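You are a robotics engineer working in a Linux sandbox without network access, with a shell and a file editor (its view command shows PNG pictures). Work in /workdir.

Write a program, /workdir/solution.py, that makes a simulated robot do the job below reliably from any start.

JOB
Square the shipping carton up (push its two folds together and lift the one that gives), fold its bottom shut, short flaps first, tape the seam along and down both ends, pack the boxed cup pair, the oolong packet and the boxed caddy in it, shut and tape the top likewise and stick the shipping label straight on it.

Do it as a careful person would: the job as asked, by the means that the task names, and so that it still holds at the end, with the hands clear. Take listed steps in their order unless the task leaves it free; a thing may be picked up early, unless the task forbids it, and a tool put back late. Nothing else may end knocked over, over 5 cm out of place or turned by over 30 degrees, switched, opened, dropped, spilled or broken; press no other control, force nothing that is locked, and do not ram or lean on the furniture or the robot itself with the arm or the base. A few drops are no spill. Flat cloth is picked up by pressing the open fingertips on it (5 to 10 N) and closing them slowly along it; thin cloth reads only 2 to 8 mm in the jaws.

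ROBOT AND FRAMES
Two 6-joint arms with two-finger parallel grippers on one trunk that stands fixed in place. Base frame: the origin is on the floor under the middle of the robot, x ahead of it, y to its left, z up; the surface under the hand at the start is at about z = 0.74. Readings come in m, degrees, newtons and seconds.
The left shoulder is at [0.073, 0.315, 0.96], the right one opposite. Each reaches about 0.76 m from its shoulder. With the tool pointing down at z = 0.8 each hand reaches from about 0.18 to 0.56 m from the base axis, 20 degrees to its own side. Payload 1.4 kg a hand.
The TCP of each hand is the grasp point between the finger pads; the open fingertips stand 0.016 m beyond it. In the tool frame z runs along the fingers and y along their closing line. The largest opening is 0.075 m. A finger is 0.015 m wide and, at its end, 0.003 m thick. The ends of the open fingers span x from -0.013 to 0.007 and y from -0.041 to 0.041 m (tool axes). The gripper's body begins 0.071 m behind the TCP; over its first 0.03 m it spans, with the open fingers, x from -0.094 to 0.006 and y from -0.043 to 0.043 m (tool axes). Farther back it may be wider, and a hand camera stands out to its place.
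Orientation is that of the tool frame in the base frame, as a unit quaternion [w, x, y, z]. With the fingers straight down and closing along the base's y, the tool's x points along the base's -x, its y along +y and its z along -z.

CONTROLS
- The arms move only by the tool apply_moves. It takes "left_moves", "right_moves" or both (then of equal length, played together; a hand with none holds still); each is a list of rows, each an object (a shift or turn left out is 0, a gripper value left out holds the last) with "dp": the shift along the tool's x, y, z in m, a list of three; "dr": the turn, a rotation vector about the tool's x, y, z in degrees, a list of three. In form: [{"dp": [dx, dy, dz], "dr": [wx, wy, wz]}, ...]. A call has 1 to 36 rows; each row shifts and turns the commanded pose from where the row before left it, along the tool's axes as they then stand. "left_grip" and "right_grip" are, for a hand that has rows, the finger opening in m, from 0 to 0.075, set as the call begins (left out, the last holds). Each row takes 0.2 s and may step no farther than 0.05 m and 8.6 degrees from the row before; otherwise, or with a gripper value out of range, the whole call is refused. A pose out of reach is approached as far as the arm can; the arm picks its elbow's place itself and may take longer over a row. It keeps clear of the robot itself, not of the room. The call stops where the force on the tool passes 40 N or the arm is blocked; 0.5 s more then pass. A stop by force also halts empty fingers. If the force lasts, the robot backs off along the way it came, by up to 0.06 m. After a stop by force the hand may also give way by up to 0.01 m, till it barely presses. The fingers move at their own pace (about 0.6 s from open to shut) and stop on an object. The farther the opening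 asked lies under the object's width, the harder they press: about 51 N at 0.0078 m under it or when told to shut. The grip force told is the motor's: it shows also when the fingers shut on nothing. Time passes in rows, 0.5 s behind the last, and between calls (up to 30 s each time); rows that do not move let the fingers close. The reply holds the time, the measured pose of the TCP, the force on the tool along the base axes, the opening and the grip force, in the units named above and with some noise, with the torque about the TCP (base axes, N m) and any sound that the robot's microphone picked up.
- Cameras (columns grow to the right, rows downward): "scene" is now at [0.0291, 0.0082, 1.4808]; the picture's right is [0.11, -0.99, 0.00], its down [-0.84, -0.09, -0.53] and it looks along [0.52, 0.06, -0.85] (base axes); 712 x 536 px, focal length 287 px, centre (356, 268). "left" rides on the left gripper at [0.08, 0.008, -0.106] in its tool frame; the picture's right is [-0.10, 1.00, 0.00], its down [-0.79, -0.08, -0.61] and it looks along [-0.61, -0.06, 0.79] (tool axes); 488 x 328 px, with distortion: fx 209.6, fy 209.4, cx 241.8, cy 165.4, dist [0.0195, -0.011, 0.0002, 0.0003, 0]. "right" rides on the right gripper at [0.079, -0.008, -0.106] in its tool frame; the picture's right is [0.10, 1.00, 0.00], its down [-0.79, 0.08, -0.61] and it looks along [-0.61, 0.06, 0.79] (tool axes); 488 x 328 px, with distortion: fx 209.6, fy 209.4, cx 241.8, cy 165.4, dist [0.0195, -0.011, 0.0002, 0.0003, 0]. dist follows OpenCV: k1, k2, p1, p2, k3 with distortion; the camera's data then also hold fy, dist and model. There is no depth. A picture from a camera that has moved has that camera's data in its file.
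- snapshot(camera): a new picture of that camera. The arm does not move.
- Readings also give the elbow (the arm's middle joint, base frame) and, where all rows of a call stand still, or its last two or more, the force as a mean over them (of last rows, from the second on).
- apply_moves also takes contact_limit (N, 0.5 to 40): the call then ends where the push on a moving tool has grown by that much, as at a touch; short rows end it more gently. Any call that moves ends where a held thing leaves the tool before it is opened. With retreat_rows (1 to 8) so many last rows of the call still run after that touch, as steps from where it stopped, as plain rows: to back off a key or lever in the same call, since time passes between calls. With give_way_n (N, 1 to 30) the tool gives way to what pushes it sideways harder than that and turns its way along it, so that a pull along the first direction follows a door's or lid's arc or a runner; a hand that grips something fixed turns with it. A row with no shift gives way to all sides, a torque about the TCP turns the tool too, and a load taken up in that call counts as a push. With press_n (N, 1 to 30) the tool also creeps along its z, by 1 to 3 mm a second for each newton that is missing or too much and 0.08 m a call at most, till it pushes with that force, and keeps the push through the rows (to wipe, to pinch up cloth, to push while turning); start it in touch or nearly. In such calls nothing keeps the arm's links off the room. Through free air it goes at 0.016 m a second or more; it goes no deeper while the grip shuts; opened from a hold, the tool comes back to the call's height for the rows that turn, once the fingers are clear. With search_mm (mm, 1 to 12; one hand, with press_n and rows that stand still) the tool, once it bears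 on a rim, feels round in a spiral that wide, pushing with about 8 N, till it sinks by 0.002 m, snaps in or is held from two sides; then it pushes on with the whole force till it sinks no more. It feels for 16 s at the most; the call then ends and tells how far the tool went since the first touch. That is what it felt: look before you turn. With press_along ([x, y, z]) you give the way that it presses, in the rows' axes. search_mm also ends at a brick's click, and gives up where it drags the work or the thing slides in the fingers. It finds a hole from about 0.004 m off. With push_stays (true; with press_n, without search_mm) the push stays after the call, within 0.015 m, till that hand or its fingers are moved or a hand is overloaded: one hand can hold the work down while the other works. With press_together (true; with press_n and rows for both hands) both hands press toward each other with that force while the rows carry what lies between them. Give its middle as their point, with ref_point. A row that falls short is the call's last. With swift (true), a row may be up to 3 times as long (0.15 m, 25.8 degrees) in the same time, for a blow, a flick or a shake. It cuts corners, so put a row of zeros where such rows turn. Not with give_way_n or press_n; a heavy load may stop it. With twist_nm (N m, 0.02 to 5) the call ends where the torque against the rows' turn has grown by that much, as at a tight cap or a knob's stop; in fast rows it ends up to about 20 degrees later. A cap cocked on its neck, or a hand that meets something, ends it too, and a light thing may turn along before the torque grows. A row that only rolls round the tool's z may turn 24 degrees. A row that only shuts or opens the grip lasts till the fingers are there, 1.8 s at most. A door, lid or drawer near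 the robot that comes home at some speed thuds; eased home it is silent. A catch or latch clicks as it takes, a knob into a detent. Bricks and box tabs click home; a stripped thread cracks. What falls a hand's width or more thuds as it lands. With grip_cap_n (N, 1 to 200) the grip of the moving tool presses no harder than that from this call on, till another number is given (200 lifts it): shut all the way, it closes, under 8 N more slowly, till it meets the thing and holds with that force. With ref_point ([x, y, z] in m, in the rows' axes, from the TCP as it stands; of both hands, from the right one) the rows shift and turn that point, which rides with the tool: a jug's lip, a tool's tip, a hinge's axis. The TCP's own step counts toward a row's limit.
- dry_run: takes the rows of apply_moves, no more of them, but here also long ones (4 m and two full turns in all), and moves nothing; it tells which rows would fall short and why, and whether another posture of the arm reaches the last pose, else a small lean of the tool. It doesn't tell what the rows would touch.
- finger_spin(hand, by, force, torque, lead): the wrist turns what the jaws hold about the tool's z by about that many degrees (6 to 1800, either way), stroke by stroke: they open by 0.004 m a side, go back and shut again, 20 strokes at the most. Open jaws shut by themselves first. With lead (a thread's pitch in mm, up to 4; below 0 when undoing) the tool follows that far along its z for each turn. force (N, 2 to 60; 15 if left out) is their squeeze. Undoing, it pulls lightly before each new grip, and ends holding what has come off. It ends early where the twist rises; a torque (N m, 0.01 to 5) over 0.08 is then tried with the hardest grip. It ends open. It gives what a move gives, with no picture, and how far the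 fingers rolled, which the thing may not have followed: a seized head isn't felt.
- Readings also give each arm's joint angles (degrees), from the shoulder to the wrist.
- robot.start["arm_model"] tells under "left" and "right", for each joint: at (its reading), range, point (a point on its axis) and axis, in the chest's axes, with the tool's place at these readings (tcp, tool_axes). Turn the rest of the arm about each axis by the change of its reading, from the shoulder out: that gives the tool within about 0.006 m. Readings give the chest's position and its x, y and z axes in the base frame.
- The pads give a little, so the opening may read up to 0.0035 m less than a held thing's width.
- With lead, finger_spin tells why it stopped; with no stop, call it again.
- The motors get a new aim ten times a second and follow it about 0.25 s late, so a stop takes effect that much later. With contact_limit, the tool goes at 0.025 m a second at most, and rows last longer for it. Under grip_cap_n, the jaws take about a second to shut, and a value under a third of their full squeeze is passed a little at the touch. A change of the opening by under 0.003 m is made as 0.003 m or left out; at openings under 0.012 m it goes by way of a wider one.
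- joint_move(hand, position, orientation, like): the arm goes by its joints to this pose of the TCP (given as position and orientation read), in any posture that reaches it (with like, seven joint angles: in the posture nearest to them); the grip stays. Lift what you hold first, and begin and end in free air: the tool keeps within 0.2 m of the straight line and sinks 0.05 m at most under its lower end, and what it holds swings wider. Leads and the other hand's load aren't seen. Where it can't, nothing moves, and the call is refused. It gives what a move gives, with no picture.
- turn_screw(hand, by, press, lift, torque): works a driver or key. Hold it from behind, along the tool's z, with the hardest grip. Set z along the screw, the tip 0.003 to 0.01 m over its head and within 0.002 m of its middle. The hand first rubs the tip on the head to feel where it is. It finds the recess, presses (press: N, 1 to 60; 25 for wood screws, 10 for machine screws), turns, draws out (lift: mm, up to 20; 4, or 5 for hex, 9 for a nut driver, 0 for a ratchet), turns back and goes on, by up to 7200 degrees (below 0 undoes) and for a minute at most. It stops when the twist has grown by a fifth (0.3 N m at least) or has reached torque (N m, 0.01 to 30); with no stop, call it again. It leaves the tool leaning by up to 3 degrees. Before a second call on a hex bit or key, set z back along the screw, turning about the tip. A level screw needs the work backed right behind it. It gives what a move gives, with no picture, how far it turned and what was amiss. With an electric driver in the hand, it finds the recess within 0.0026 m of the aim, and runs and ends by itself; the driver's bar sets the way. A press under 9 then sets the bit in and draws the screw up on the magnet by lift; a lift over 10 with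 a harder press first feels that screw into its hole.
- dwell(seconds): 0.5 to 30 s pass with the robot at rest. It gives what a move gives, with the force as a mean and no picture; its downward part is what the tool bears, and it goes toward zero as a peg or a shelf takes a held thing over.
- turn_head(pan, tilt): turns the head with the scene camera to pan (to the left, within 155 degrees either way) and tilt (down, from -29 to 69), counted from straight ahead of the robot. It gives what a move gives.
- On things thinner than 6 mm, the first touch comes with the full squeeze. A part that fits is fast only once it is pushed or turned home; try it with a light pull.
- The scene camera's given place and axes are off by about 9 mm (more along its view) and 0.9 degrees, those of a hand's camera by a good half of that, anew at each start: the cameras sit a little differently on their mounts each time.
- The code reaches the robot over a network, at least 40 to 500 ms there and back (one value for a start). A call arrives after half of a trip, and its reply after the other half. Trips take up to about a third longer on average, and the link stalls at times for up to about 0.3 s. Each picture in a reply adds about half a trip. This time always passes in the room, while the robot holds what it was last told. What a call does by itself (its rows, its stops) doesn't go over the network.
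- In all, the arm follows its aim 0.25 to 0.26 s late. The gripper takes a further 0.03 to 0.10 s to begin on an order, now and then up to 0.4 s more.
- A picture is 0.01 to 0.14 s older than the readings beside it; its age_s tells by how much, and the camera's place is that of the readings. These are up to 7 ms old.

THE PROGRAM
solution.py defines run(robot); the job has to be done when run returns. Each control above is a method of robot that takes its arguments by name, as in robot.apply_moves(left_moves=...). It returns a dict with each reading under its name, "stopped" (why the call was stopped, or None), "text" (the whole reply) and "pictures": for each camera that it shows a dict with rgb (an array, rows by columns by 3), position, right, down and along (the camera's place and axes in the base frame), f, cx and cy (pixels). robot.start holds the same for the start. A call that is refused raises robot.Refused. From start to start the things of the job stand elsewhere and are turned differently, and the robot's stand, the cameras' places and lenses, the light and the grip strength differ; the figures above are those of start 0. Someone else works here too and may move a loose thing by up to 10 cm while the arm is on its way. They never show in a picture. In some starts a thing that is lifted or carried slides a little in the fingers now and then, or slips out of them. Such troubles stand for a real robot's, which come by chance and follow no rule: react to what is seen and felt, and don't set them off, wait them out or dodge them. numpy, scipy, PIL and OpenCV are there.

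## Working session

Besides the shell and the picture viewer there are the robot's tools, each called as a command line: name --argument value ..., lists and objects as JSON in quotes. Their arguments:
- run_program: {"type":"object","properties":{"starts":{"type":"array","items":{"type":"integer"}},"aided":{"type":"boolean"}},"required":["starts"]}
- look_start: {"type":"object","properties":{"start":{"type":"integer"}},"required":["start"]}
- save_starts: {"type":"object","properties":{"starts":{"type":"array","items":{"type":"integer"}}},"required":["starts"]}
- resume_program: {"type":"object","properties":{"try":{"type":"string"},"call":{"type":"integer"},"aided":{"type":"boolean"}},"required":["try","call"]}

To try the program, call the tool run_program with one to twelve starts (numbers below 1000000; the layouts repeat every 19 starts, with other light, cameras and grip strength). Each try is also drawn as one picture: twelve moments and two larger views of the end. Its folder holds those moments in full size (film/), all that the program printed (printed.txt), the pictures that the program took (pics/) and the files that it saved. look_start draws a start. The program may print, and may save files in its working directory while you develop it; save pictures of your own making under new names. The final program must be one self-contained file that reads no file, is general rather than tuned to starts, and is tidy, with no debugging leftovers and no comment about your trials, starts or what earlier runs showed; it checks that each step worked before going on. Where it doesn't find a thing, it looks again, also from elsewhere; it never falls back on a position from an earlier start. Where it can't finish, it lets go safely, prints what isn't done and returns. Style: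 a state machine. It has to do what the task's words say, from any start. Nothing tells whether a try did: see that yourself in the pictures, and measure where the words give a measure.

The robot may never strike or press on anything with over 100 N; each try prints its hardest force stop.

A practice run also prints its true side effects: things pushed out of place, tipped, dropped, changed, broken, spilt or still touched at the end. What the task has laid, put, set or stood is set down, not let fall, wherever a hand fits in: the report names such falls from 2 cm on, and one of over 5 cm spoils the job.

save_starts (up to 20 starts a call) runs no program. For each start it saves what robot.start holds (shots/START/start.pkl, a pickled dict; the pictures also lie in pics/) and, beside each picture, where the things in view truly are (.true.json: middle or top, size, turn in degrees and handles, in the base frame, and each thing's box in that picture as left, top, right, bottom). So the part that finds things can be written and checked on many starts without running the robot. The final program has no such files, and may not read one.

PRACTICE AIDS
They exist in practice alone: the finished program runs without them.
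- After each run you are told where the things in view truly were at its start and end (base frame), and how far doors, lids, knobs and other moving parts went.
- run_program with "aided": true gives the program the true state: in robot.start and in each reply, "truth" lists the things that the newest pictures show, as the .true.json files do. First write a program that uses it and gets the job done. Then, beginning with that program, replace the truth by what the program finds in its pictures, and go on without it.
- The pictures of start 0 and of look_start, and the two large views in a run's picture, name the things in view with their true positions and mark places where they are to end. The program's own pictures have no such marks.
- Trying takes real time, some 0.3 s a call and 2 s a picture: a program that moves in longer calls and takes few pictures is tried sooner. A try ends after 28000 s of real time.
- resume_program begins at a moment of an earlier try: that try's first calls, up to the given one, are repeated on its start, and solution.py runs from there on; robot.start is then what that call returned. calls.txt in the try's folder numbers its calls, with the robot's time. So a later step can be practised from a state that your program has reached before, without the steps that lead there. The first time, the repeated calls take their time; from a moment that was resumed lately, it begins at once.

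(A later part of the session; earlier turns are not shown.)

```bash
cd /workdir && ls && cat lib0.py lib1.py
```

```text
__pycache__
cap.py
e1.py
e10.py
e11.py
e12.py
e13.py
e14.py
e15.py
e16.py
e17.py
e18.py
e19.py
e2.py
e20.py
e21.py
e22.py
e23.py
e24.py
e25.py
e26.py
e27.py
e28.py
e29.py
e3.py
e30.py
e31.py
e4.py
e5.py
e6.py
e7.py
e8.py
e9.py
grid.py
hc.py
kin.py
last.sh
lg.sh
lib0.py
lib1.py
lib2.py
mk.sh
mock.py
pics
rect.py
runs
shots
show.sh
solution.py
start0
t.py
tmp
import math, json, pickle, re
import numpy as np
import cv2
from scipy.spatial.transform import Rotation as Rot
np.set_printoptions(precision=4, suppress=True, linewidth=170)
A=np.array
def Rx(d): return Rot.from_euler('x',d,degrees=True).as_matrix()
def Ry(d): return Rot.from_euler('y',d,degrees=True).as_matrix()
def Rz(d): return Rot.from_euler('z',d,degrees=True).as_matrix()
def unit(v):
    v=np.asarray(v,float); return v/np.linalg.norm(v)
def q2R(q): return Rot.from_quat([q[1],q[2],q[3],q[0]]).as_matrix()
def R2q(R):
    q=Rot.from_matrix(R).as_quat(); return [float(q[3]),float(q[0]),float(q[1]),float(q[2])]
def rvec(R): return Rot.from_matrix(R).as_rotvec(degrees=True)
def rmat(v): return Rot.from_rotvec(v,degrees=True).as_matrix()
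DOWN=np.diag([-1.,1,-1])
SIDE={'left':1,'right':-1}
LIM=A([[-148,173],[-88,118],[2,175],[-88,88],[2,178],[-118,118]],float)
def fk(h,q,full=False):
    s=SIDE[h]
    R=Rz(-s*q[0]); p=A([.06,.3*s,.96])+R@[.02,0,0]; pts=[p]
    R=R@Ry(q[1]); p=p+R@[0,0,.264]; pts.append(p)
    R=R@Ry(q[2]); p=p+R@[-.06,0,.245]; pts.append(p)
    R=R@Ry(q[3]); p=p+R@[0,0,.074]; pts.append(p)
    R=R@Rx(-s*q[4])@Ry(q[5])@Rx(90*s)
    p=p+R@[.044,0,.1663]; pts.append(p)
    return (p,R,pts) if full else (p,R)
def ik(h,p,R):
    s=SIDE[h]
    w=np.asarray(p)-R@[.044,0,.1663]-[.06,.3*s,.96]
    az=math.degrees(math.atan2(w[1],w[0]))
    M=Rz(-az)@R@Rx(-90*s)
    b=math.degrees(math.acos(np.clip(M[1,1],-1,1)))
    sg=-s
    a=math.degrees(math.atan2(sg*M[0,1],sg*M[2,1])); c=math.degrees(math.atan2(sg*M[1,0],-sg*M[1,2]))
    if a<-60: a+=360
    r=math.hypot(w[0],w[1])-.02-.074*math.sin(math.radians(a)); z=w[2]-.074*math.cos(math.radians(a))
    l1,l2=.264,math.hypot(.06,.245); d=math.hypot(r,z)
    ce=(d*d-l1*l1-l2*l2)/(2*l1*l2)
    e=math.acos(np.clip(ce,-1,1))
    q2=math.degrees(math.atan2(r,z)-math.atan2(l2*math.sin(e),l1+l2*math.cos(e)))
    q3=math.degrees(e+math.atan2(.06,.245))
    q=A([-s*az,q2,q3,a-q2-q3,b,c])
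    m=min((q-LIM[:,0]).min(),(LIM[:,1]-q).min(),(l1+l2-d)*1000)
    return q,m
def look_R(h,along,up=(0,0,1)):
    s=SIDE[h]
    Ct=A([[-.1*s,1,0],[-.79,-.08*s,-.61],[-.61,-.06*s,.79]]).T
    u,_,vt=np.linalg.svd(Ct); Ct=u@vt
    z=unit(along); x=unit(np.cross(z,up)); y=np.cross(z,x)
    return np.column_stack([x,y,z])@Ct.T
def look_pose(h,eye,target,up=None):
    d=A(target,float)-eye
    R=look_R(h,d,(0,0,-1) if up is None else up)
    return A(eye)-R@[.08,.008*SIDE[h],-.106],R
def view(h,target,dist,az,el,off=18,roll=0):
    """camera pose looking at target from direction (az,el), the target 'off' degrees up in the picture"""
    d=-A([math.cos(math.radians(el))*math.cos(math.radians(az)),math.cos(math.radians(el))*math.sin(math.radians(az)),math.sin(math.radians(el))])
    eye=A(target)-dist*d
    s=SIDE[h]
    Ct=A([[-.1*s,1,0],[-.79,-.08*s,-.61],[-.61,-.06*s,.79]]).T
    u,_,vt=np.linalg.svd(Ct); Ct=u@vt
    x=A([math.sin(math.radians(az)),-math.cos(math.radians(az)),0]); y=np.cross(d,x)
    R=np.column_stack([x,y,d])@Rz(roll)@Rx(-off)@Ct.T
    return eye-R@[.08,.008*s,-.106],R
class Cam:
    def __init__(s,pic):
        s.p=A(pic['position'],float); R=np.column_stack([pic['right'],pic['down'],pic['along']]).astype(float)
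        u,_,vt=np.linalg.svd(R); s.R=u@vt
        s.K=A([[pic['f'],0,pic['cx']],[0,pic.get('fy',pic['f']),pic['cy']],[0,0,1.]]); s.d=A(pic.get('dist',[0.]*5),float); s.rgb=pic.get('rgb')
    def proj(s,P):
        c=(np.atleast_2d(P)-s.p)@s.R; x=c[:,:2]/c[:,2:]; r2=(x*x).sum(1,keepdims=True)
        x=x*(1+s.d[0]*r2+s.d[1]*r2*r2)
        return x*[s.K[0,0],s.K[1,1]]+s.K[:2,2]
    def ray(s,uv):
        x=cv2.undistortPoints(A(uv,float).reshape(-1,1,2),s.K,s.d)[:,0]
        return np.c_[x,np.ones(len(x))]@s.R.T
    def onz(s,uv,z):
        d=s.ray(uv); return s.p+d*((z-s.p[2])/d[:,2:])
    def moved(s,x):
        import copy
        c=copy.copy(s); c.p=s.p+x[:3]; c.R=rmat(x[3:6])@s.R; return c
def corners(t):
    return A(t['centre'])+A([[i,j,k] for i in(-.5,.5) for j in(-.5,.5) for k in(-.5,.5)])*t['size']@Rz(t['yaw']).T
def jac(h,q):
    """columns: m per degree, degrees per degree"""
    p,R=fk(h,q); J=np.zeros((6,6))
    for j in range(6):
        d=np.zeros(6); d[j]=.01; p2,R2=fk(h,q+d); J[:3,j]=(p2-p)/.01; J[3:,j]=rvec(R2@R.T)/.01
    return J
HANDS=('left','right')
_LOG=open('log.txt','w')
def log(*a): print(*a,file=_LOG,flush=True)
TIP=A([-.003,0,.016])
def tip(p,R,t=TIP): return (A(p,float)-R@t,R)
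KP=A([80,80,80,10,10,10.])
class Bot:
    def __init__(s,robot):
        s.r=robot; s.last=robot.start; s.truth={}; s.note(robot.start); s.quiet=False
        s.cmd={}; s.aim={}; s.lead={}; s.trim={}; s.band={}; s.push={}; s.at={h:TIP for h in HANDS}
        for h in HANDS:
            s.sync(h); s.trim[h]=np.zeros(6); s.band[h]=A([.35,1.3,.95,.9,.85,.85])
        s.v={}
        if globals().get('SAVED'):
            import base64
            s.__dict__.update(pickle.loads(base64.b64decode(SAVED)))
    def mark(s,name):
        pickle.dump({k:v for k,v in s.__dict__.items() if k not in('r','last')},open('mark_%s.pkl'%name,'wb'))
        open('marks.txt','a').write('%s %.3f\n'%(name,s.last['time'])); log('MARK',name,s.last['time'])
    def sync(s,h):
        s.cmd[h]=s.pose(h); s.aim[h]=s.pose(h); s.lead[h]=np.zeros(6); s.push[h]=np.zeros(3)
    def note(s,r):
        s.last={**s.last,**r}
        for l in r['text'].split('\n'):
            if not l.startswith(('time','left_','right_','chest','head pan','left joints allow','right joints allow','pictures','taken','stops so')) and l.strip(): log('  >>',l)
        for t in r.get('truth',[]) or []: s.truth[t['name']]=t
        return r
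    def pose(s,h):
        return A(s.last[h+'_position']),q2R(s.last[h+'_orientation'])
    def force(s,h): return A(s.last[h+'_ft_force'])
    def q(s,h): return np.delete(s.last[h+'_joint angles'],2)
    def interp(s,a,b,n):
        v=rvec(a[1].T@b[1])
        return [(a[0]+(b[0]-a[0])*k/n,a[1]@rmat(v*k/n)) for k in range(1,n+1)]
    def nsteps(s,a,b,step,turn):
        return max(1,int(math.ceil(max(np.linalg.norm(b[0]-a[0])/step,np.linalg.norm(rvec(a[1].T@b[1]))/turn))))
    def play(s,paths,grip=None,push={},hold=0,**kw):
        out={h:[] for h in paths}; prev={h:s.cmd[h] for h in paths}; qs={h:ik(h,*s.aim[h])[0] for h in paths}; moved={}
        N=len(next(iter(paths.values())))
        for k in range(N):
            nx={}
            for h,path in paths.items():
                q,m=ik(h,*path[k]); dq=q-qs[h]; qs[h]=q
                if m<-1.5: raise RuntimeError('IK %s %d %s %s %.1f'%(h,k,path[k][0],q,m))
                s.lead[h]+=(np.sign(dq)-s.lead[h])*np.minimum(1,np.abs(dq)/.12)
                F=s.push[h]+(A(push.get(h,s.push[h]))-s.push[h])*min(1,(k+1)/max(1,N-hold)); ff=0
                if F.any():
                    J=jac(h,q); J[:3]*=180/np.pi; ff=np.degrees(J.T@np.r_[F,np.cross(path[k][1]@s.at[h],F)]/KP)
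                nx[h]=fk(h,np.clip(q+ff+s.lead[h]*s.band[h]+s.trim[h],LIM[:,0]+.5,LIM[:,1]-.5))
            n=max(s.nsteps(prev[h],nx[h],.049,8.5) for h in paths)
            for h in paths: out[h]+=s.interp(prev[h],nx[h],n); prev[h]=nx[h]
        for h in paths: s.aim[h]=paths[h][-1]; s.push[h]=A(push.get(h,s.push[h]),float)
        s.cut=False; s.slip=False; n=len(next(iter(out.values())))
        if not kw:
            for h in HANDS: out.setdefault(h,[s.cmd[h]]*n)
        while n:
            size=int(math.ceil(n/math.ceil(n/36))); args=dict(kw)
            for h,path in out.items():
                rows=[]; p0,R0=s.cmd[h]
                for p,R in path[:size]:
                    rows.append({'dp':[float(x) for x in R0.T@(p-p0)],'dr':[float(x) for x in rvec(R0.T@R)]}); p0,R0=p,R
                args[h+'_moves']=rows; s.cmd[h]=(p0,R0)
                if grip and h in grip: args[h+'_grip']=grip[h]
            r=s.note(s.r.apply_moves(**args))
            if r['stopped'] and 'held thing' in r['stopped']:
                s.slip=True; k=min(size,int(re.search(r'stopped in row (\d+)',r['text']).group(1)))-1
                m=max(s.nsteps(s.pose(h),out[h][k],.02,5) for h in out)
                for h in out: s.cmd[h]=s.pose(h); out[h]=s.interp(s.cmd[h],out[h][k],m)+out[h][k+1:]
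            elif r['stopped'] or 'out of reach' in r['text']:
                for h in out: s.sync(h)
                s.cut=True
                break
            else: out={h:out[h][size:] for h in out}
            n=len(next(iter(out.values())))
        return r
    def go(s,step=.03,turn=6,grip=None,hold=1,kw={},learn=False,push={},rows=1,joints=False,**way):
        way={h:(w if isinstance(w,list) else [w]) for h,w in way.items()}
        cur={h:s.aim[h] for h in way}; paths={h:[] for h in way}
        for k in range(max(len(w) for w in way.values())):
            tg={}
            for h,w in way.items():
                p,R=w[min(k,len(w)-1)]
                tg[h]=(cur[h][0] if p is None else A(p,float),cur[h][1] if R is None else R)
            n=max(rows,*[s.nsteps(cur[h],tg[h],step,turn) for h in way])
            qq={h:(ik(h,*cur[h])[0],ik(h,*tg[h])[0]) for h in way}
            if joints: n=max(n,*[int(np.abs(b-a).max()/turn)+1 for a,b in qq.values()])
            for h in way:
                seg=s.interp(cur[h],tg[h],n); cur[h]=tg[h]; a,b=qq[h]
                paths[h]+=[(p,fk(h,a+(b-a)*(i+1)/n)[1]) for i,(p,R) in enumerate(seg)] if joints else seg
        for h in way: paths[h]+=[cur[h]]*hold
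        r=s.play(paths,grip,push,hold,**kw)
        for h in way:
            if not s.quiet: s.show(h)
            if learn and not s.cut: s.learn(h)
        return r
    def learn(s,h,gain=.5):
        e=np.clip(ik(h,*s.aim[h])[0]-ik(h,*s.pose(h))[0],-3,3)
        s.trim[h]+=gain*e*np.abs(s.lead[h])
    def settle(s,*hs):
        for h in hs:
            e=ik(h,*s.aim[h])[0]-ik(h,*s.pose(h))[0]
            big=np.abs(e)>A([.15,.35,.2,.3,.3,.3])
            same=e*s.lead[h]>0
            s.trim[h]+=np.where(big,np.where(same,1,.5)*e,0); s.lead[h]=np.where(big,np.sign(e),s.lead[h])
        s.go(**{h:(None,None) for h in hs})
    def show(s,h):
        p,R=s.pose(h); c=s.aim[h]
        log('t%.1f'%s.last['time'],h[0],p,'e',np.round((p-c[0])*1000).astype(int),np.round(rvec(R@c[1].T),1),'F',s.force(h),'w',s.last[h+'_width'])
    def rel(s,h,d): return (s.aim[h][0]+d,None)
    def snap(s,cam,name=None):
        r=s.note(s.r.snapshot(camera=cam)); pic=r['pictures'][cam]
        if name:
            cv2.imwrite(name+'.png',pic['rgb'][:,:,::-1]); pickle.dump(r,open(name+'.pkl','wb'))
        return pic
    def dump(s,key='carton'):
        for n,t in s.truth.items():
            if key in n: log('   ',n,{k:v for k,v in t.items() if k not in('name','box','moves','shut_open')})
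    def carton(s,name=None,cams=('scene',)):
        s.truth={}
        for c in cams: s.snap(c,name and name+'_'+c[0])
        t=s.truth; o=''
        if 'shipping carton' in t: c=t['shipping carton']; o+='front c %s yaw %s tilt %s |'%(c['centre'],c['yaw'],c['tilt'])
        if 'shipping carton inside' in t: c=t['shipping carton inside']; o+='in %s %s |'%(c['top'],c['yaw'])
        for n in sorted(t):
            if n.startswith('shipping carton ') and 'now' in t[n]: o+=' %s=%d'%(''.join(w[0] for w in n.split()[2:]),t[n]['now'])
        log('   CARTON',name,o)
```

```bash
cd /workdir && cat lib2.py && cat mk.sh lg.sh show.sh last.sh && cat mock.py
```

```text
def square(b,zl=.7425,zr=.750):
    RL=Rx(-42)@DOWN; RR=Rx(42)@DOWN
    b.carton(); c=b.truth['shipping carton']; X,Y,_=c['centre']; Z=Rz(c['yaw']+90); C=A([X,Y,0])
    L=tip(C+Z@[0,.112,.77],Z@RL); Rr=tip(C+Z@[0,-.252,.77],Z@RR)
    b.go(left=[([X,Y+.13,.9],RL),L],right=[([X,Y-.24,.9],RR),Rr],grip={'left':0,'right':0})
    b.quiet=True
    b.settle('left','right')
    b.go(step=.005,left=b.rel('left',[0,0,zl-.77]),right=b.rel('right',[0,0,zr-.77]))
    b.settle('left','right')
    b.quiet=False
    b.go(step=.005,left=b.rel('left',Z@[0,-.01,0]),right=b.rel('right',Z@[0,.01,0]))
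    b.go(rows=3,left=(None,None),right=(None,None),push={'left':Z@[0,-6,0],'right':Z@[0,6,0]})
    b.go(step=.005,right=b.rel('right',[0,0,.015]))
    for F in (14,22):
        b.go(rows=4,left=(None,None),right=(None,None),push={'left':Z@[0,-F,-.05*F],'right':Z@[0,F,0]}); b.carton()
        if b.cut or b.truth['shipping carton left wall']['now']>5: break
    return C,Z
def roll_poses(c,half,phi,Z=np.eye(3),s=72,t=35):
    return {h:tip(A(c)+Z@[0,sg*half,0],Z@Ry(-t)@Rx(-sg*s)@DOWN@Rz(-sg*phi)) for h,sg in SIDE.items()}
def multi(ps): return {h:[p[h] for p in ps] for h in HANDS}
def side_R(h,s,t=0,Z=np.eye(3)):
    sg=SIDE[h]; return Z@Ry(-t)@Rx(-sg*s)@Rz(-sg*90)@DOWN
def true_box(b):
    b.carton(); t=b.truth['shipping carton']; w=b.truth.get('shipping carton left wall') or b.truth.get('shipping carton right wall')
    c=b.truth['shipping carton inside']; sk=(w['now']-90) if w else 0
    return A([*c['top'][:2],0]),c['yaw']+90,sk
def short_at(C,Z,h,a,r=.06,s=45,t=0,off=.003):
    sg=SIDE[h]; a=math.radians(a)
    return tip(C+Z@[0,sg*(.102-r*math.sin(a)+off*math.cos(a)),r*math.cos(a)+off*math.sin(a)],side_R(h,s,t,Z))
def long_at(C,Z,h,a,r=.055,y=.035,s=50,off=.006):
    sg=SIDE[h]; a=math.radians(a)
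    return tip(C+Z@[-sg*(.072-r*math.sin(a)+off*math.cos(a)),sg*y,.004+r*math.cos(a)+off*math.sin(a)*.5],side_R(h,s,0,Z))
def gun_frame(b):
    g=b.truth['red tape gun']; R=Rz(g['yaw']); return A(g['centre'])+R@[.1415,-.0505,0],R
def on(F,p,R): return F[0]+F[1]@A(p,float),F[1]@R
NAT=(A([-.228,.0335,-.006]),Ry(-15)@DOWN)
MIR=(A([-.197,.0335,-.006]),Ry(-10)@Rz(180)@DOWN)
def up(P,d): return (P[0]+[0,0,d],P[1])
def pick(b,h,P,w=.05):
    b.go(joints=True,grip={h:w},**{h:up(P,.1)}); b.go(**{h:up(P,.055)}); b.settle(h)
    b.go(step=.012,**{h:P}); b.settle(h); b.go(hold=4,grip={h:0},**{h:(None,None)})
def get_gun(b):
    b.snap('scene'); b.snap('right'); F=gun_frame(b)
    pick(b,'right',on(F,*NAT)); b.dump('gun')
    R=Rz(-55); F2=(A([F[0][0]-.22,-.22,F[0][2]])-R@[NAT[0][0],NAT[0][1],0],R)
    b.go(step=.01,right=up(on(F,*NAT),.03),push={'right':[0,0,4.5]})
    b.go(step=.015,right=up(on(F2,*NAT),.03))
    b.go(step=.008,right=on(F2,*NAT),push={'right':[0,0,0]})
    b.go(hold=3,right=(None,None),grip={'right':.05}); b.go(right=up(on(F2,*NAT),.1))
    b.snap('scene'); b.snap('right'); b.dump('gun'); F2=F2 if 'MOCK' in globals() else gun_frame(b)
    pick(b,'right',on(F2,*MIR))
    b.go(step=.01,right=up(on(F2,*MIR),.03),push={'right':[0,0,4.5]})
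    b.go(right=up(on(F2,*MIR),.15))
UPR=A([[0,0,-1],[0,-1,0],[-1,0,0.]])
def gun_at(p,lean=0,Z=np.eye(3)): return on((A(p,float),Z@Rx(-lean)@UPR),*MIR)
def end_R(h,rho,dl=18,fw=8):
    """tool pointing in along the seam, dl down, fw forward; camera down, rolled rho toward the robot"""
    sg=SIDE[h]; z=Rz(sg*fw)@Rx(sg*dl)@A([0,-sg,0.]); c=A([-math.sin(math.radians(rho)),0,-math.cos(math.radians(rho))])
    x=unit(c-z*(c@z)); return np.column_stack([x,np.cross(z,x),z])
def q_at(C,Z,h,p,rho,w,back=.03,**k):
    """the lower finger's straight edge, 'back' behind its tip, at p=(v,|u|,height)"""
    R=end_R(h,rho,**k); n=-np.sign(R[2,1])
    return tip(C+Z@[p[0],SIDE[h]*p[1],p[2]],Z@R,A([.006,n*(w/2+.003+.2*back),.016-back]))
def flap_at(C,Z,h,side,a,u,s,t=0,r=.057,off=.006,phi=0):
    """closed tips on the long flap on 'side' (+1 far) bent by a"""
    sg=SIDE[h]; a=math.radians(a)
    return tip(C+Z@[side*(.072-r*math.sin(a)+off*math.cos(a)),u,.004+r*math.cos(a)+off*math.sin(a)*.5],Z@Ry(-t)@Rx(-sg*s)@Rz(-sg*phi)@DOWN)
def box_now(b,z):
    b.carton(cams=('scene',)); t=b.truth['shipping carton']; yaw=(t['yaw']+180)%180-90; Z=Rz(yaw)
    w=b.truth.get('shipping carton left wall') or b.truth.get('shipping carton right wall'); sk=(w['now']-90) if w else 0
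    sg=1 if abs(t['yaw']+90)<60 else -1
    return A([*t['centre'][:2],z])+Z@[.0715,0,0],Z
def end_at(C,Z,h,side,a,u,rho,dl,fw,r=.057,off=.006):
    a=math.radians(a)
    return tip(C+Z@[side*(.072-r*math.sin(a)+off*math.cos(a)),SIDE[h]*u,.004+r*math.cos(a)+off*math.sin(a)*.5],Z@end_R(h,rho,dl,fw),A([.004,0,.016]))
def fold(b,C,Z,h,side,pose,a,end):
    o='left' if h=='right' else 'right'; b.quiet=True
    b.go(step=.008,**{h:pose(a)}); P0=b.pose(o)[0]; F=6; aim=a
    for k in range(14):
        aim=max(aim,min(a+14,end+6)); t=math.radians(a+8); n=A([-side*math.cos(t),0,-math.sin(t)])*F
        b.go(step=.006,rows=2,push={h:Z@n,o:Z@[-n[0]*1.1,0,-14]},**{h:pose(aim),o:(None,None)})
        p=b.pose(h)[0]; aa=np.arange(-10,100,2.); slide=(b.pose(o)[0]-P0)*[1,1,0]
        d=A([np.linalg.norm(((p-slide*.5-pose(x)[0])@Z)[[0,2]]) for x in aa]); new=aa[d.argmin()]
        b.carton(); log('      fold aim %d est %d off %.3f F %.1f'%(aim,new,d.min(),F),b.force(h),slide)
        if new>=end or b.cut: break
        F=np.clip(F+np.clip((aim-new-3)*.25,-1.5,2),4,15); a=new
    b.quiet=False
def close_flaps(b,z,s='left',o='right'):
    C,Z=box_now(b,z); sg=SIDE[s]
    S=lambda p,rho,w,back=.04: q_at(C,Z,s,p,rho,w,back,fw=5,dl=20)
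    H=lambda p,back=.04: q_at(C,Z,o,(p[0]+.052,p[1],p[2]),20,0,back,fw=5,dl=20)
    Q=lambda p,rho,w,back=.04: {o:H(p,back),s:S(p,rho,w,back)}
    both=lambda F: {h:Z@[F[0],SIDE[h]*F[1],F[2]] for h in HANDS}
    V=-.022
    b.quiet=True
    b.go(joints=True,grip={o:0,s:.075},**multi([{h:b.rel(h,[0,SIDE[h]*.02,.02]) for h in HANDS},Q((V,.135,.058),10,.075,0)])); b.settle(*HANDS)
    b.quiet=False
    b.go(step=.01,**multi([Q((V,.1,.058),10,.075,0),Q((V,.075,.054),10,.075,0),Q((V,.055,.037),10,.075,0)]),push=both((0,-2,-1))); b.carton('b')
    b.go(step=.01,**multi([Q((V,.052,.012),10,.075,0),Q((V,.1,.0),15,.075)]),push=both((0,0,-8))); b.carton('c')
    b.mark('p'); b.quiet=True
    for rho,w in((30,.067),(45,.05),(58,.034),(66,.024)):
        b.go(rows=3,grip={s:w},**{s:S((V,.1,.0),rho,w)})
    b.quiet=False
    b.r.dwell(seconds=4); b.carton('d'); b.mark('a')
    b.go(rows=3,grip={s:.07},push={s:[0,0,0],o:[0,0,-12]},**{s:S((V-.005,.1,.003),35,.07),o:(None,None)})
    b.go(step=.012,**{s:[S((V-.005,.12,.02),30,.07),S((V-.005,.165,.04),30,.07)]}); b.carton('h')
    C,Z=box_now(b,z)
    N=lambda a,**k: flap_at(C,Z,s,-1,a,-sg*.01,25,35,r=.056,off=.004,**k)
    b.go(joints=True,grip={s:0},**{s:[b.rel(s,[-.05,0,.03]),N(5)]}); b.settle(s); b.mark('b')
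    fold(b,C,Z,s,-1,N,25,76)
    b.go(step=.012,push={o:[0,0,0]},**{o:[b.rel(o,[.005,-sg*.01,.03]),b.rel(o,[.01,-sg*.07,.07])]}); b.carton('k')
    b.go(step=.01,push={s:[0,0,-12]},**{s:N(91)}); b.carton('l'); b.mark('c')
    C,Z=box_now(b,z)
    F=lambda a,u=.06: end_at(C,Z,o,1,a,u,40,25,10,r=.06,off=np.interp(a,[0,50],[.014,.006]))
    b.go(joints=True,**{o:[F(-15,.13),F(-15)]}); b.settle(o); b.carton('m')
    fold(b,C,Z,o,1,F,0,86)
    b.r.dwell(seconds=8); b.mark('d')
    b.go(step=.012,push=both((0,0,0)),**{o:[F(a) for a in(70,45,30)],s:[N(a) for a in(70,45,30)]}); b.carton('o')
    b.go(**{h:b.rel(h,[0,SIDE[h]*.12,.04]) for h in HANDS}); b.carton('p'); b.mark('e')
def bridge(b,C,Z,u=.055,F=15):
    B=lambda z,s=38: tip(C+Z@[0,u,z],Rz(8)@side_R('left',s,12,Z) if 0 else side_R('left',s,12,Z))
    b.go(joints=True,grip={'left':.07},left=B(.075)); b.settle('left')
    b.go(step=.008,left=B(.032),push={'left':[0,0,-3]}); b.carton()
    b.go(step=.006,left=B(.018),grip={'left':.05},push={'left':[0,0,-9]}); b.carton()
    b.go(step=.006,left=B(.006),grip={'left':.035},push={'left':[0,0,-F]}); b.carton('bridge')
def gun_true(truth,C,Z):
    g=truth.get('red tape gun')
    if not g: return None
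    c=(A(g['centre'])-C)@Z; h=(A(g['handles'][0])-C)@Z; d=c-h
    lean=math.degrees(math.atan2(-d[1],-d[2])-math.atan2(.017,.0935))
    Rg=Rx(-lean)@UPR; r=c+Rg@[.1415,-.0505,0]+[d[0]*1.5,0,0]
    return np.round(r*1000),round(lean,1),g['tilt']
def tool_R(az,tilt,roll=0): return Rz(az)@Ry(-tilt)@DOWN@Rz(roll)
def yaw_of(Z): return math.degrees(math.atan2(Z[1,0],Z[0,0]))
def box_now(b,z):
    b.carton(cams=('scene',)); t=b.truth['shipping carton inside']; yaw=(t['yaw']+130)%180-40
    return A([*t['top'][:2],z]),Rz(yaw)
def forks(C,psi,dg,out=0,lift=0,tilt=66):
    P={}
    for h,sg in SIDE.items():
        inward=psi+90-45*dg
        az=max(-102,inward-180+9*dg) if h=='left' else min(98,inward+7*dg)
        p=C+Rz(psi)@[sg*dg*.0735,sg*.1035,-.04+lift]+Rz(psi)@unit([dg,1,0])*sg*(out+.003)
        P[h]=easy(h,lambda a,t:(p,tool_R(az+a,tilt+t)),(3,1.5))
    return P
def turn_to(b,z,C2,psi2,dg=1,F=4):
    C,Z=box_now(b,z); psi=yaw_of(Z); C2=A([*C2,z])
    f=lambda psi,F: {h:Rz(psi)@unit([dg*.0735,.1035,0])*-sg*F for h,sg in SIDE.items()}
    b.quiet=True
    b.go(joints=True,grip={h:.036 for h in HANDS},**multi([forks(C,psi,dg,.03,.06),forks(C,psi,dg,.03)])); b.settle(*HANDS)
    b.go(step=.008,**forks(C,psi,dg)); b.quiet=False; b.go(rows=3,push=f(psi,F),**forks(C,psi,dg)); b.carton('t0')
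    n=int(abs(psi2-psi)/15)+1
    for k in range(1,n+1):
        a=psi+(psi2-psi)*k/n; b.go(step=.012,hold=int(k==n),push=f(a,F),**forks(C+(C2-C)*k/n,a,dg))
    b.carton('t1'); b.quiet=True
    b.go(rows=2,push=f(0,0),**forks(C2,psi2,dg)); b.go(step=.015,**multi([forks(C2,psi2,dg,.03),forks(C2,psi2,dg,.03,.12)])); b.carton('t2')
    if 'MOCK' in globals(): b.truth['shipping carton inside'].update(top=[*C2],yaw=psi2-90)
def bridge(b,C,Z,u=.055,F=15):
    B=lambda z,s=38: tip(C+Z@[0,u,z],Z@tool_R(-90,s))
    b.go(joints=True,grip={'left':.07},left=B(.075)); b.settle('left')
    b.go(step=.008,left=B(.032),push={'left':[0,0,-3]})
    b.go(step=.006,left=B(.018),grip={'left':.05},push={'left':[0,0,-9]})
    b.go(step=.006,left=B(.006),grip={'left':.035},push={'left':[0,0,-F]}); b.carton('bridge')
def easy(h,pose,unit_,n=8,need=6):
    """the pose nearest to pose(0,0) that the arm reaches well"""
    best=None
    for i,j in sorted(((i,j) for i in range(-n,n+1) for j in range(-n,n+1)),key=lambda k:k[0]**2+k[1]**2):
        P=pose(i*unit_[0],j*unit_[1]); m=ik(h,*P)[1]
        if m>=need: return P
        if best is None or m>best[0]: best=m,P
    return best[1]
def put_gun(b,F2,F):
    b.go(joints=True,right=up(on(F2,*MIR),.15)); b.go(right=up(on(F2,*MIR),.04)); b.settle('right')
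    b.go(step=.008,right=on(F2,*MIR),push={'right':[0,0,0]})
    b.go(hold=3,right=(None,None),grip={'right':.05}); b.go(right=up(on(F2,*MIR),.1))
    b.snap('scene'); b.snap('right'); b.dump('gun'); F2=F2 if 'MOCK' in globals() else gun_frame(b)
    pick(b,'right',on(F2,*NAT))
    b.go(step=.01,right=up(on(F2,*NAT),.03),push={'right':[0,0,4.5]})
    b.go(step=.015,right=up(on(F,*NAT),.03))
    b.go(step=.008,right=on(F,*NAT),push={'right':[0,0,0]})
    b.go(hold=3,right=(None,None),grip={'right':.05}); b.go(right=up(on(F,*NAT),.1)); b.snap('scene'); b.snap('right'); b.dump('gun')
def clamp_pose(c,half,phi,gam,h,Z=np.eye(3)):
    """open fingertips on a side wall; phi 90: camera below, 0: camera toward the robot; gam: tool pitched toward its camera side"""
    sg=SIDE[h]
    R=Z@Ry(90-phi)@tool_R(-sg*90,90)@Ry(gam)
    return tip(A(c)+Z@[0,sg*half,0],R,A([-.003-.006*np.clip(gam/20,-1,1),0,.016]))
def roll_at(c,half,phi,Z=np.eye(3)):
    k=min(1,abs(phi)/80)**2
    return roll_poses(c,half,phi,Z,s=72-(20 if phi<0 else 15)*k,t=35-25*k)
def roll_over(b,C2,F=8):
    C,Z=box_now(b,.835); f=lambda F: {h:Z@[0,-sg*F,0] for h,sg in SIDE.items()}
    b.quiet=True
    b.go(joints=True,grip={h:0 for h in HANDS},**multi([roll_at(C+[0,0,.08],.14,-90,Z),roll_at(C,.125,-90,Z)])); b.settle(*HANDS); b.carton('r0')
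    b.go(step=.008,**roll_at(C,.1035,-90,Z)); b.quiet=False; b.go(rows=3,push=f(F),**roll_at(C,.1035,-90,Z))
    c=A([*C2,.9]); b.go(step=.012,**roll_at(c,.1035,-90)); b.carton('r1'); b.dump('inside')
    for a in(-90,-30,30):
        b.go(turn=6,**multi([roll_at(c,.1035,a+k) for k in(15,30,45,60)])); b.carton('r%d'%(a+60)); log(b.truth.get('shipping carton'))
    c[2]=.812; b.go(step=.01,**roll_at(c,.1035,90)); b.carton('r4')
    b.go(rows=3,push=f(0),**roll_at(c,.1035,90)); b.go(step=.01,**multi([roll_at(c,.13,90),roll_at(c+[0,0,.1],.15,90)])); b.carton('r5')
#!/bin/bash
# mk.sh eN.py [run mark]
cat lib0.py lib1.py lib2.py "$1" > solution.py
if [ -n "$2" ]; then d=$(ls -d runs/$2*); echo "SAVED='$(base64 -w0 $d/mark_$3.pkl)'" >> solution.py
python3 - <<P
t=[float(l.split()[1]) for l in open('$d/marks.txt') if l.split()[0]=='$3'][-1]
c=[l.split() for l in open('$d/calls.txt') if l[0].isdigit()]
print('$d',t,[x for x in c if abs(float(x[1])-t)<.15])
P
fi
python3 -m py_compile solution.py
#!/bin/bash
d=$(./last.sh); [ -n "$1" ] && d=$(ls -d runs/$1*)
cut -c1-190 $d/log.txt | sed 's/front c //; s/tilt.*|//; s/ [bf]tf=[-0-9]*//g; s/ ltf=[-0-9]*//; s/ rtf=[-0-9]*//; s/ bw=[0-9]*//; s/ rw=[0-9]*//'
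#!/bin/bash
# show.sh crop scale cols names...
d=$(./last.sh); crop=$1; sc=$2; cols=$3; shift 3; f=""
for k in "$@"; do [ -f $d/${k}_s.png ] && f="$f $d/${k}_s.png:$crop"; [ -f $d/$k.png ] && f="$f $d/$k.png"; done
python3 grid.py tmp/a.png $cols $sc $f
#!/bin/bash
ls -d runs/* | tail -1
# kinematic dry run of solution.py:  python3 mock.py truth.pkl
import sys,pickle,os,numpy as np
os.chdir('/workdir/tmp'); g={'MOCK':True}; exec(open('/workdir/solution.py').read(),g); globals().update({k:g[k] for k in('A','rmat','R2q','q2R','ik')})
src=pickle.load(open('/workdir/'+sys.argv[1],'rb'))
class Robot:
    class Refused(Exception): pass
    def __init__(s):
        s.truth=list(src['truth'].values()) if isinstance(src['truth'],dict) else src['truth']; s.t=0; s.w={'left':0,'right':0}; s.n=0
        s.P=dict(src['cmd']) if 'cmd' in src else {h:(A(src[h+'_position']),q2R(src[h+'_orientation'])) for h in s.w}
        if not any('gun' in t['name'] for t in s.truth): s.truth.append({'name':'red tape gun','centre':[0.422,-0.292,0.769],'yaw':-2.,'tilt':0,'handles':[[0.328,-0.306,0.769]]})
        s.start=s.read()
    def read(s):
        r={'text':'','stopped':None,'time':s.t,'truth':s.truth}; s.n+=1
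        for h,(p,R) in s.P.items(): r.update({h+'_position':p,h+'_orientation':R2q(R),h+'_ft_force':[0,0,0],h+'_width':s.w[h],h+'_joint angles':np.insert(ik(h,p,R)[0],2,0)})
        return r
    def apply_moves(s,**k):
        for h in s.w:
            for r in k.get(h+'_moves',[]):
                p,R=s.P[h]; s.P[h]=(p+R@r['dp'],R@rmat(r['dr'])); s.t+=.1
            s.w[h]=k.get(h+'_grip',s.w[h])
        return s.read()
    def dwell(s,seconds): return s.read()
    def turn_head(s,**k): return s.read()
    def snapshot(s,camera): return {'text':'','stopped':None,'truth':s.truth,'pictures':{camera:{'rgb':np.zeros((4,4,3),np.uint8)}}}
r=Robot(); g['run'](r); print('mock ok',r.n,'calls',round(r.t),'s')
```

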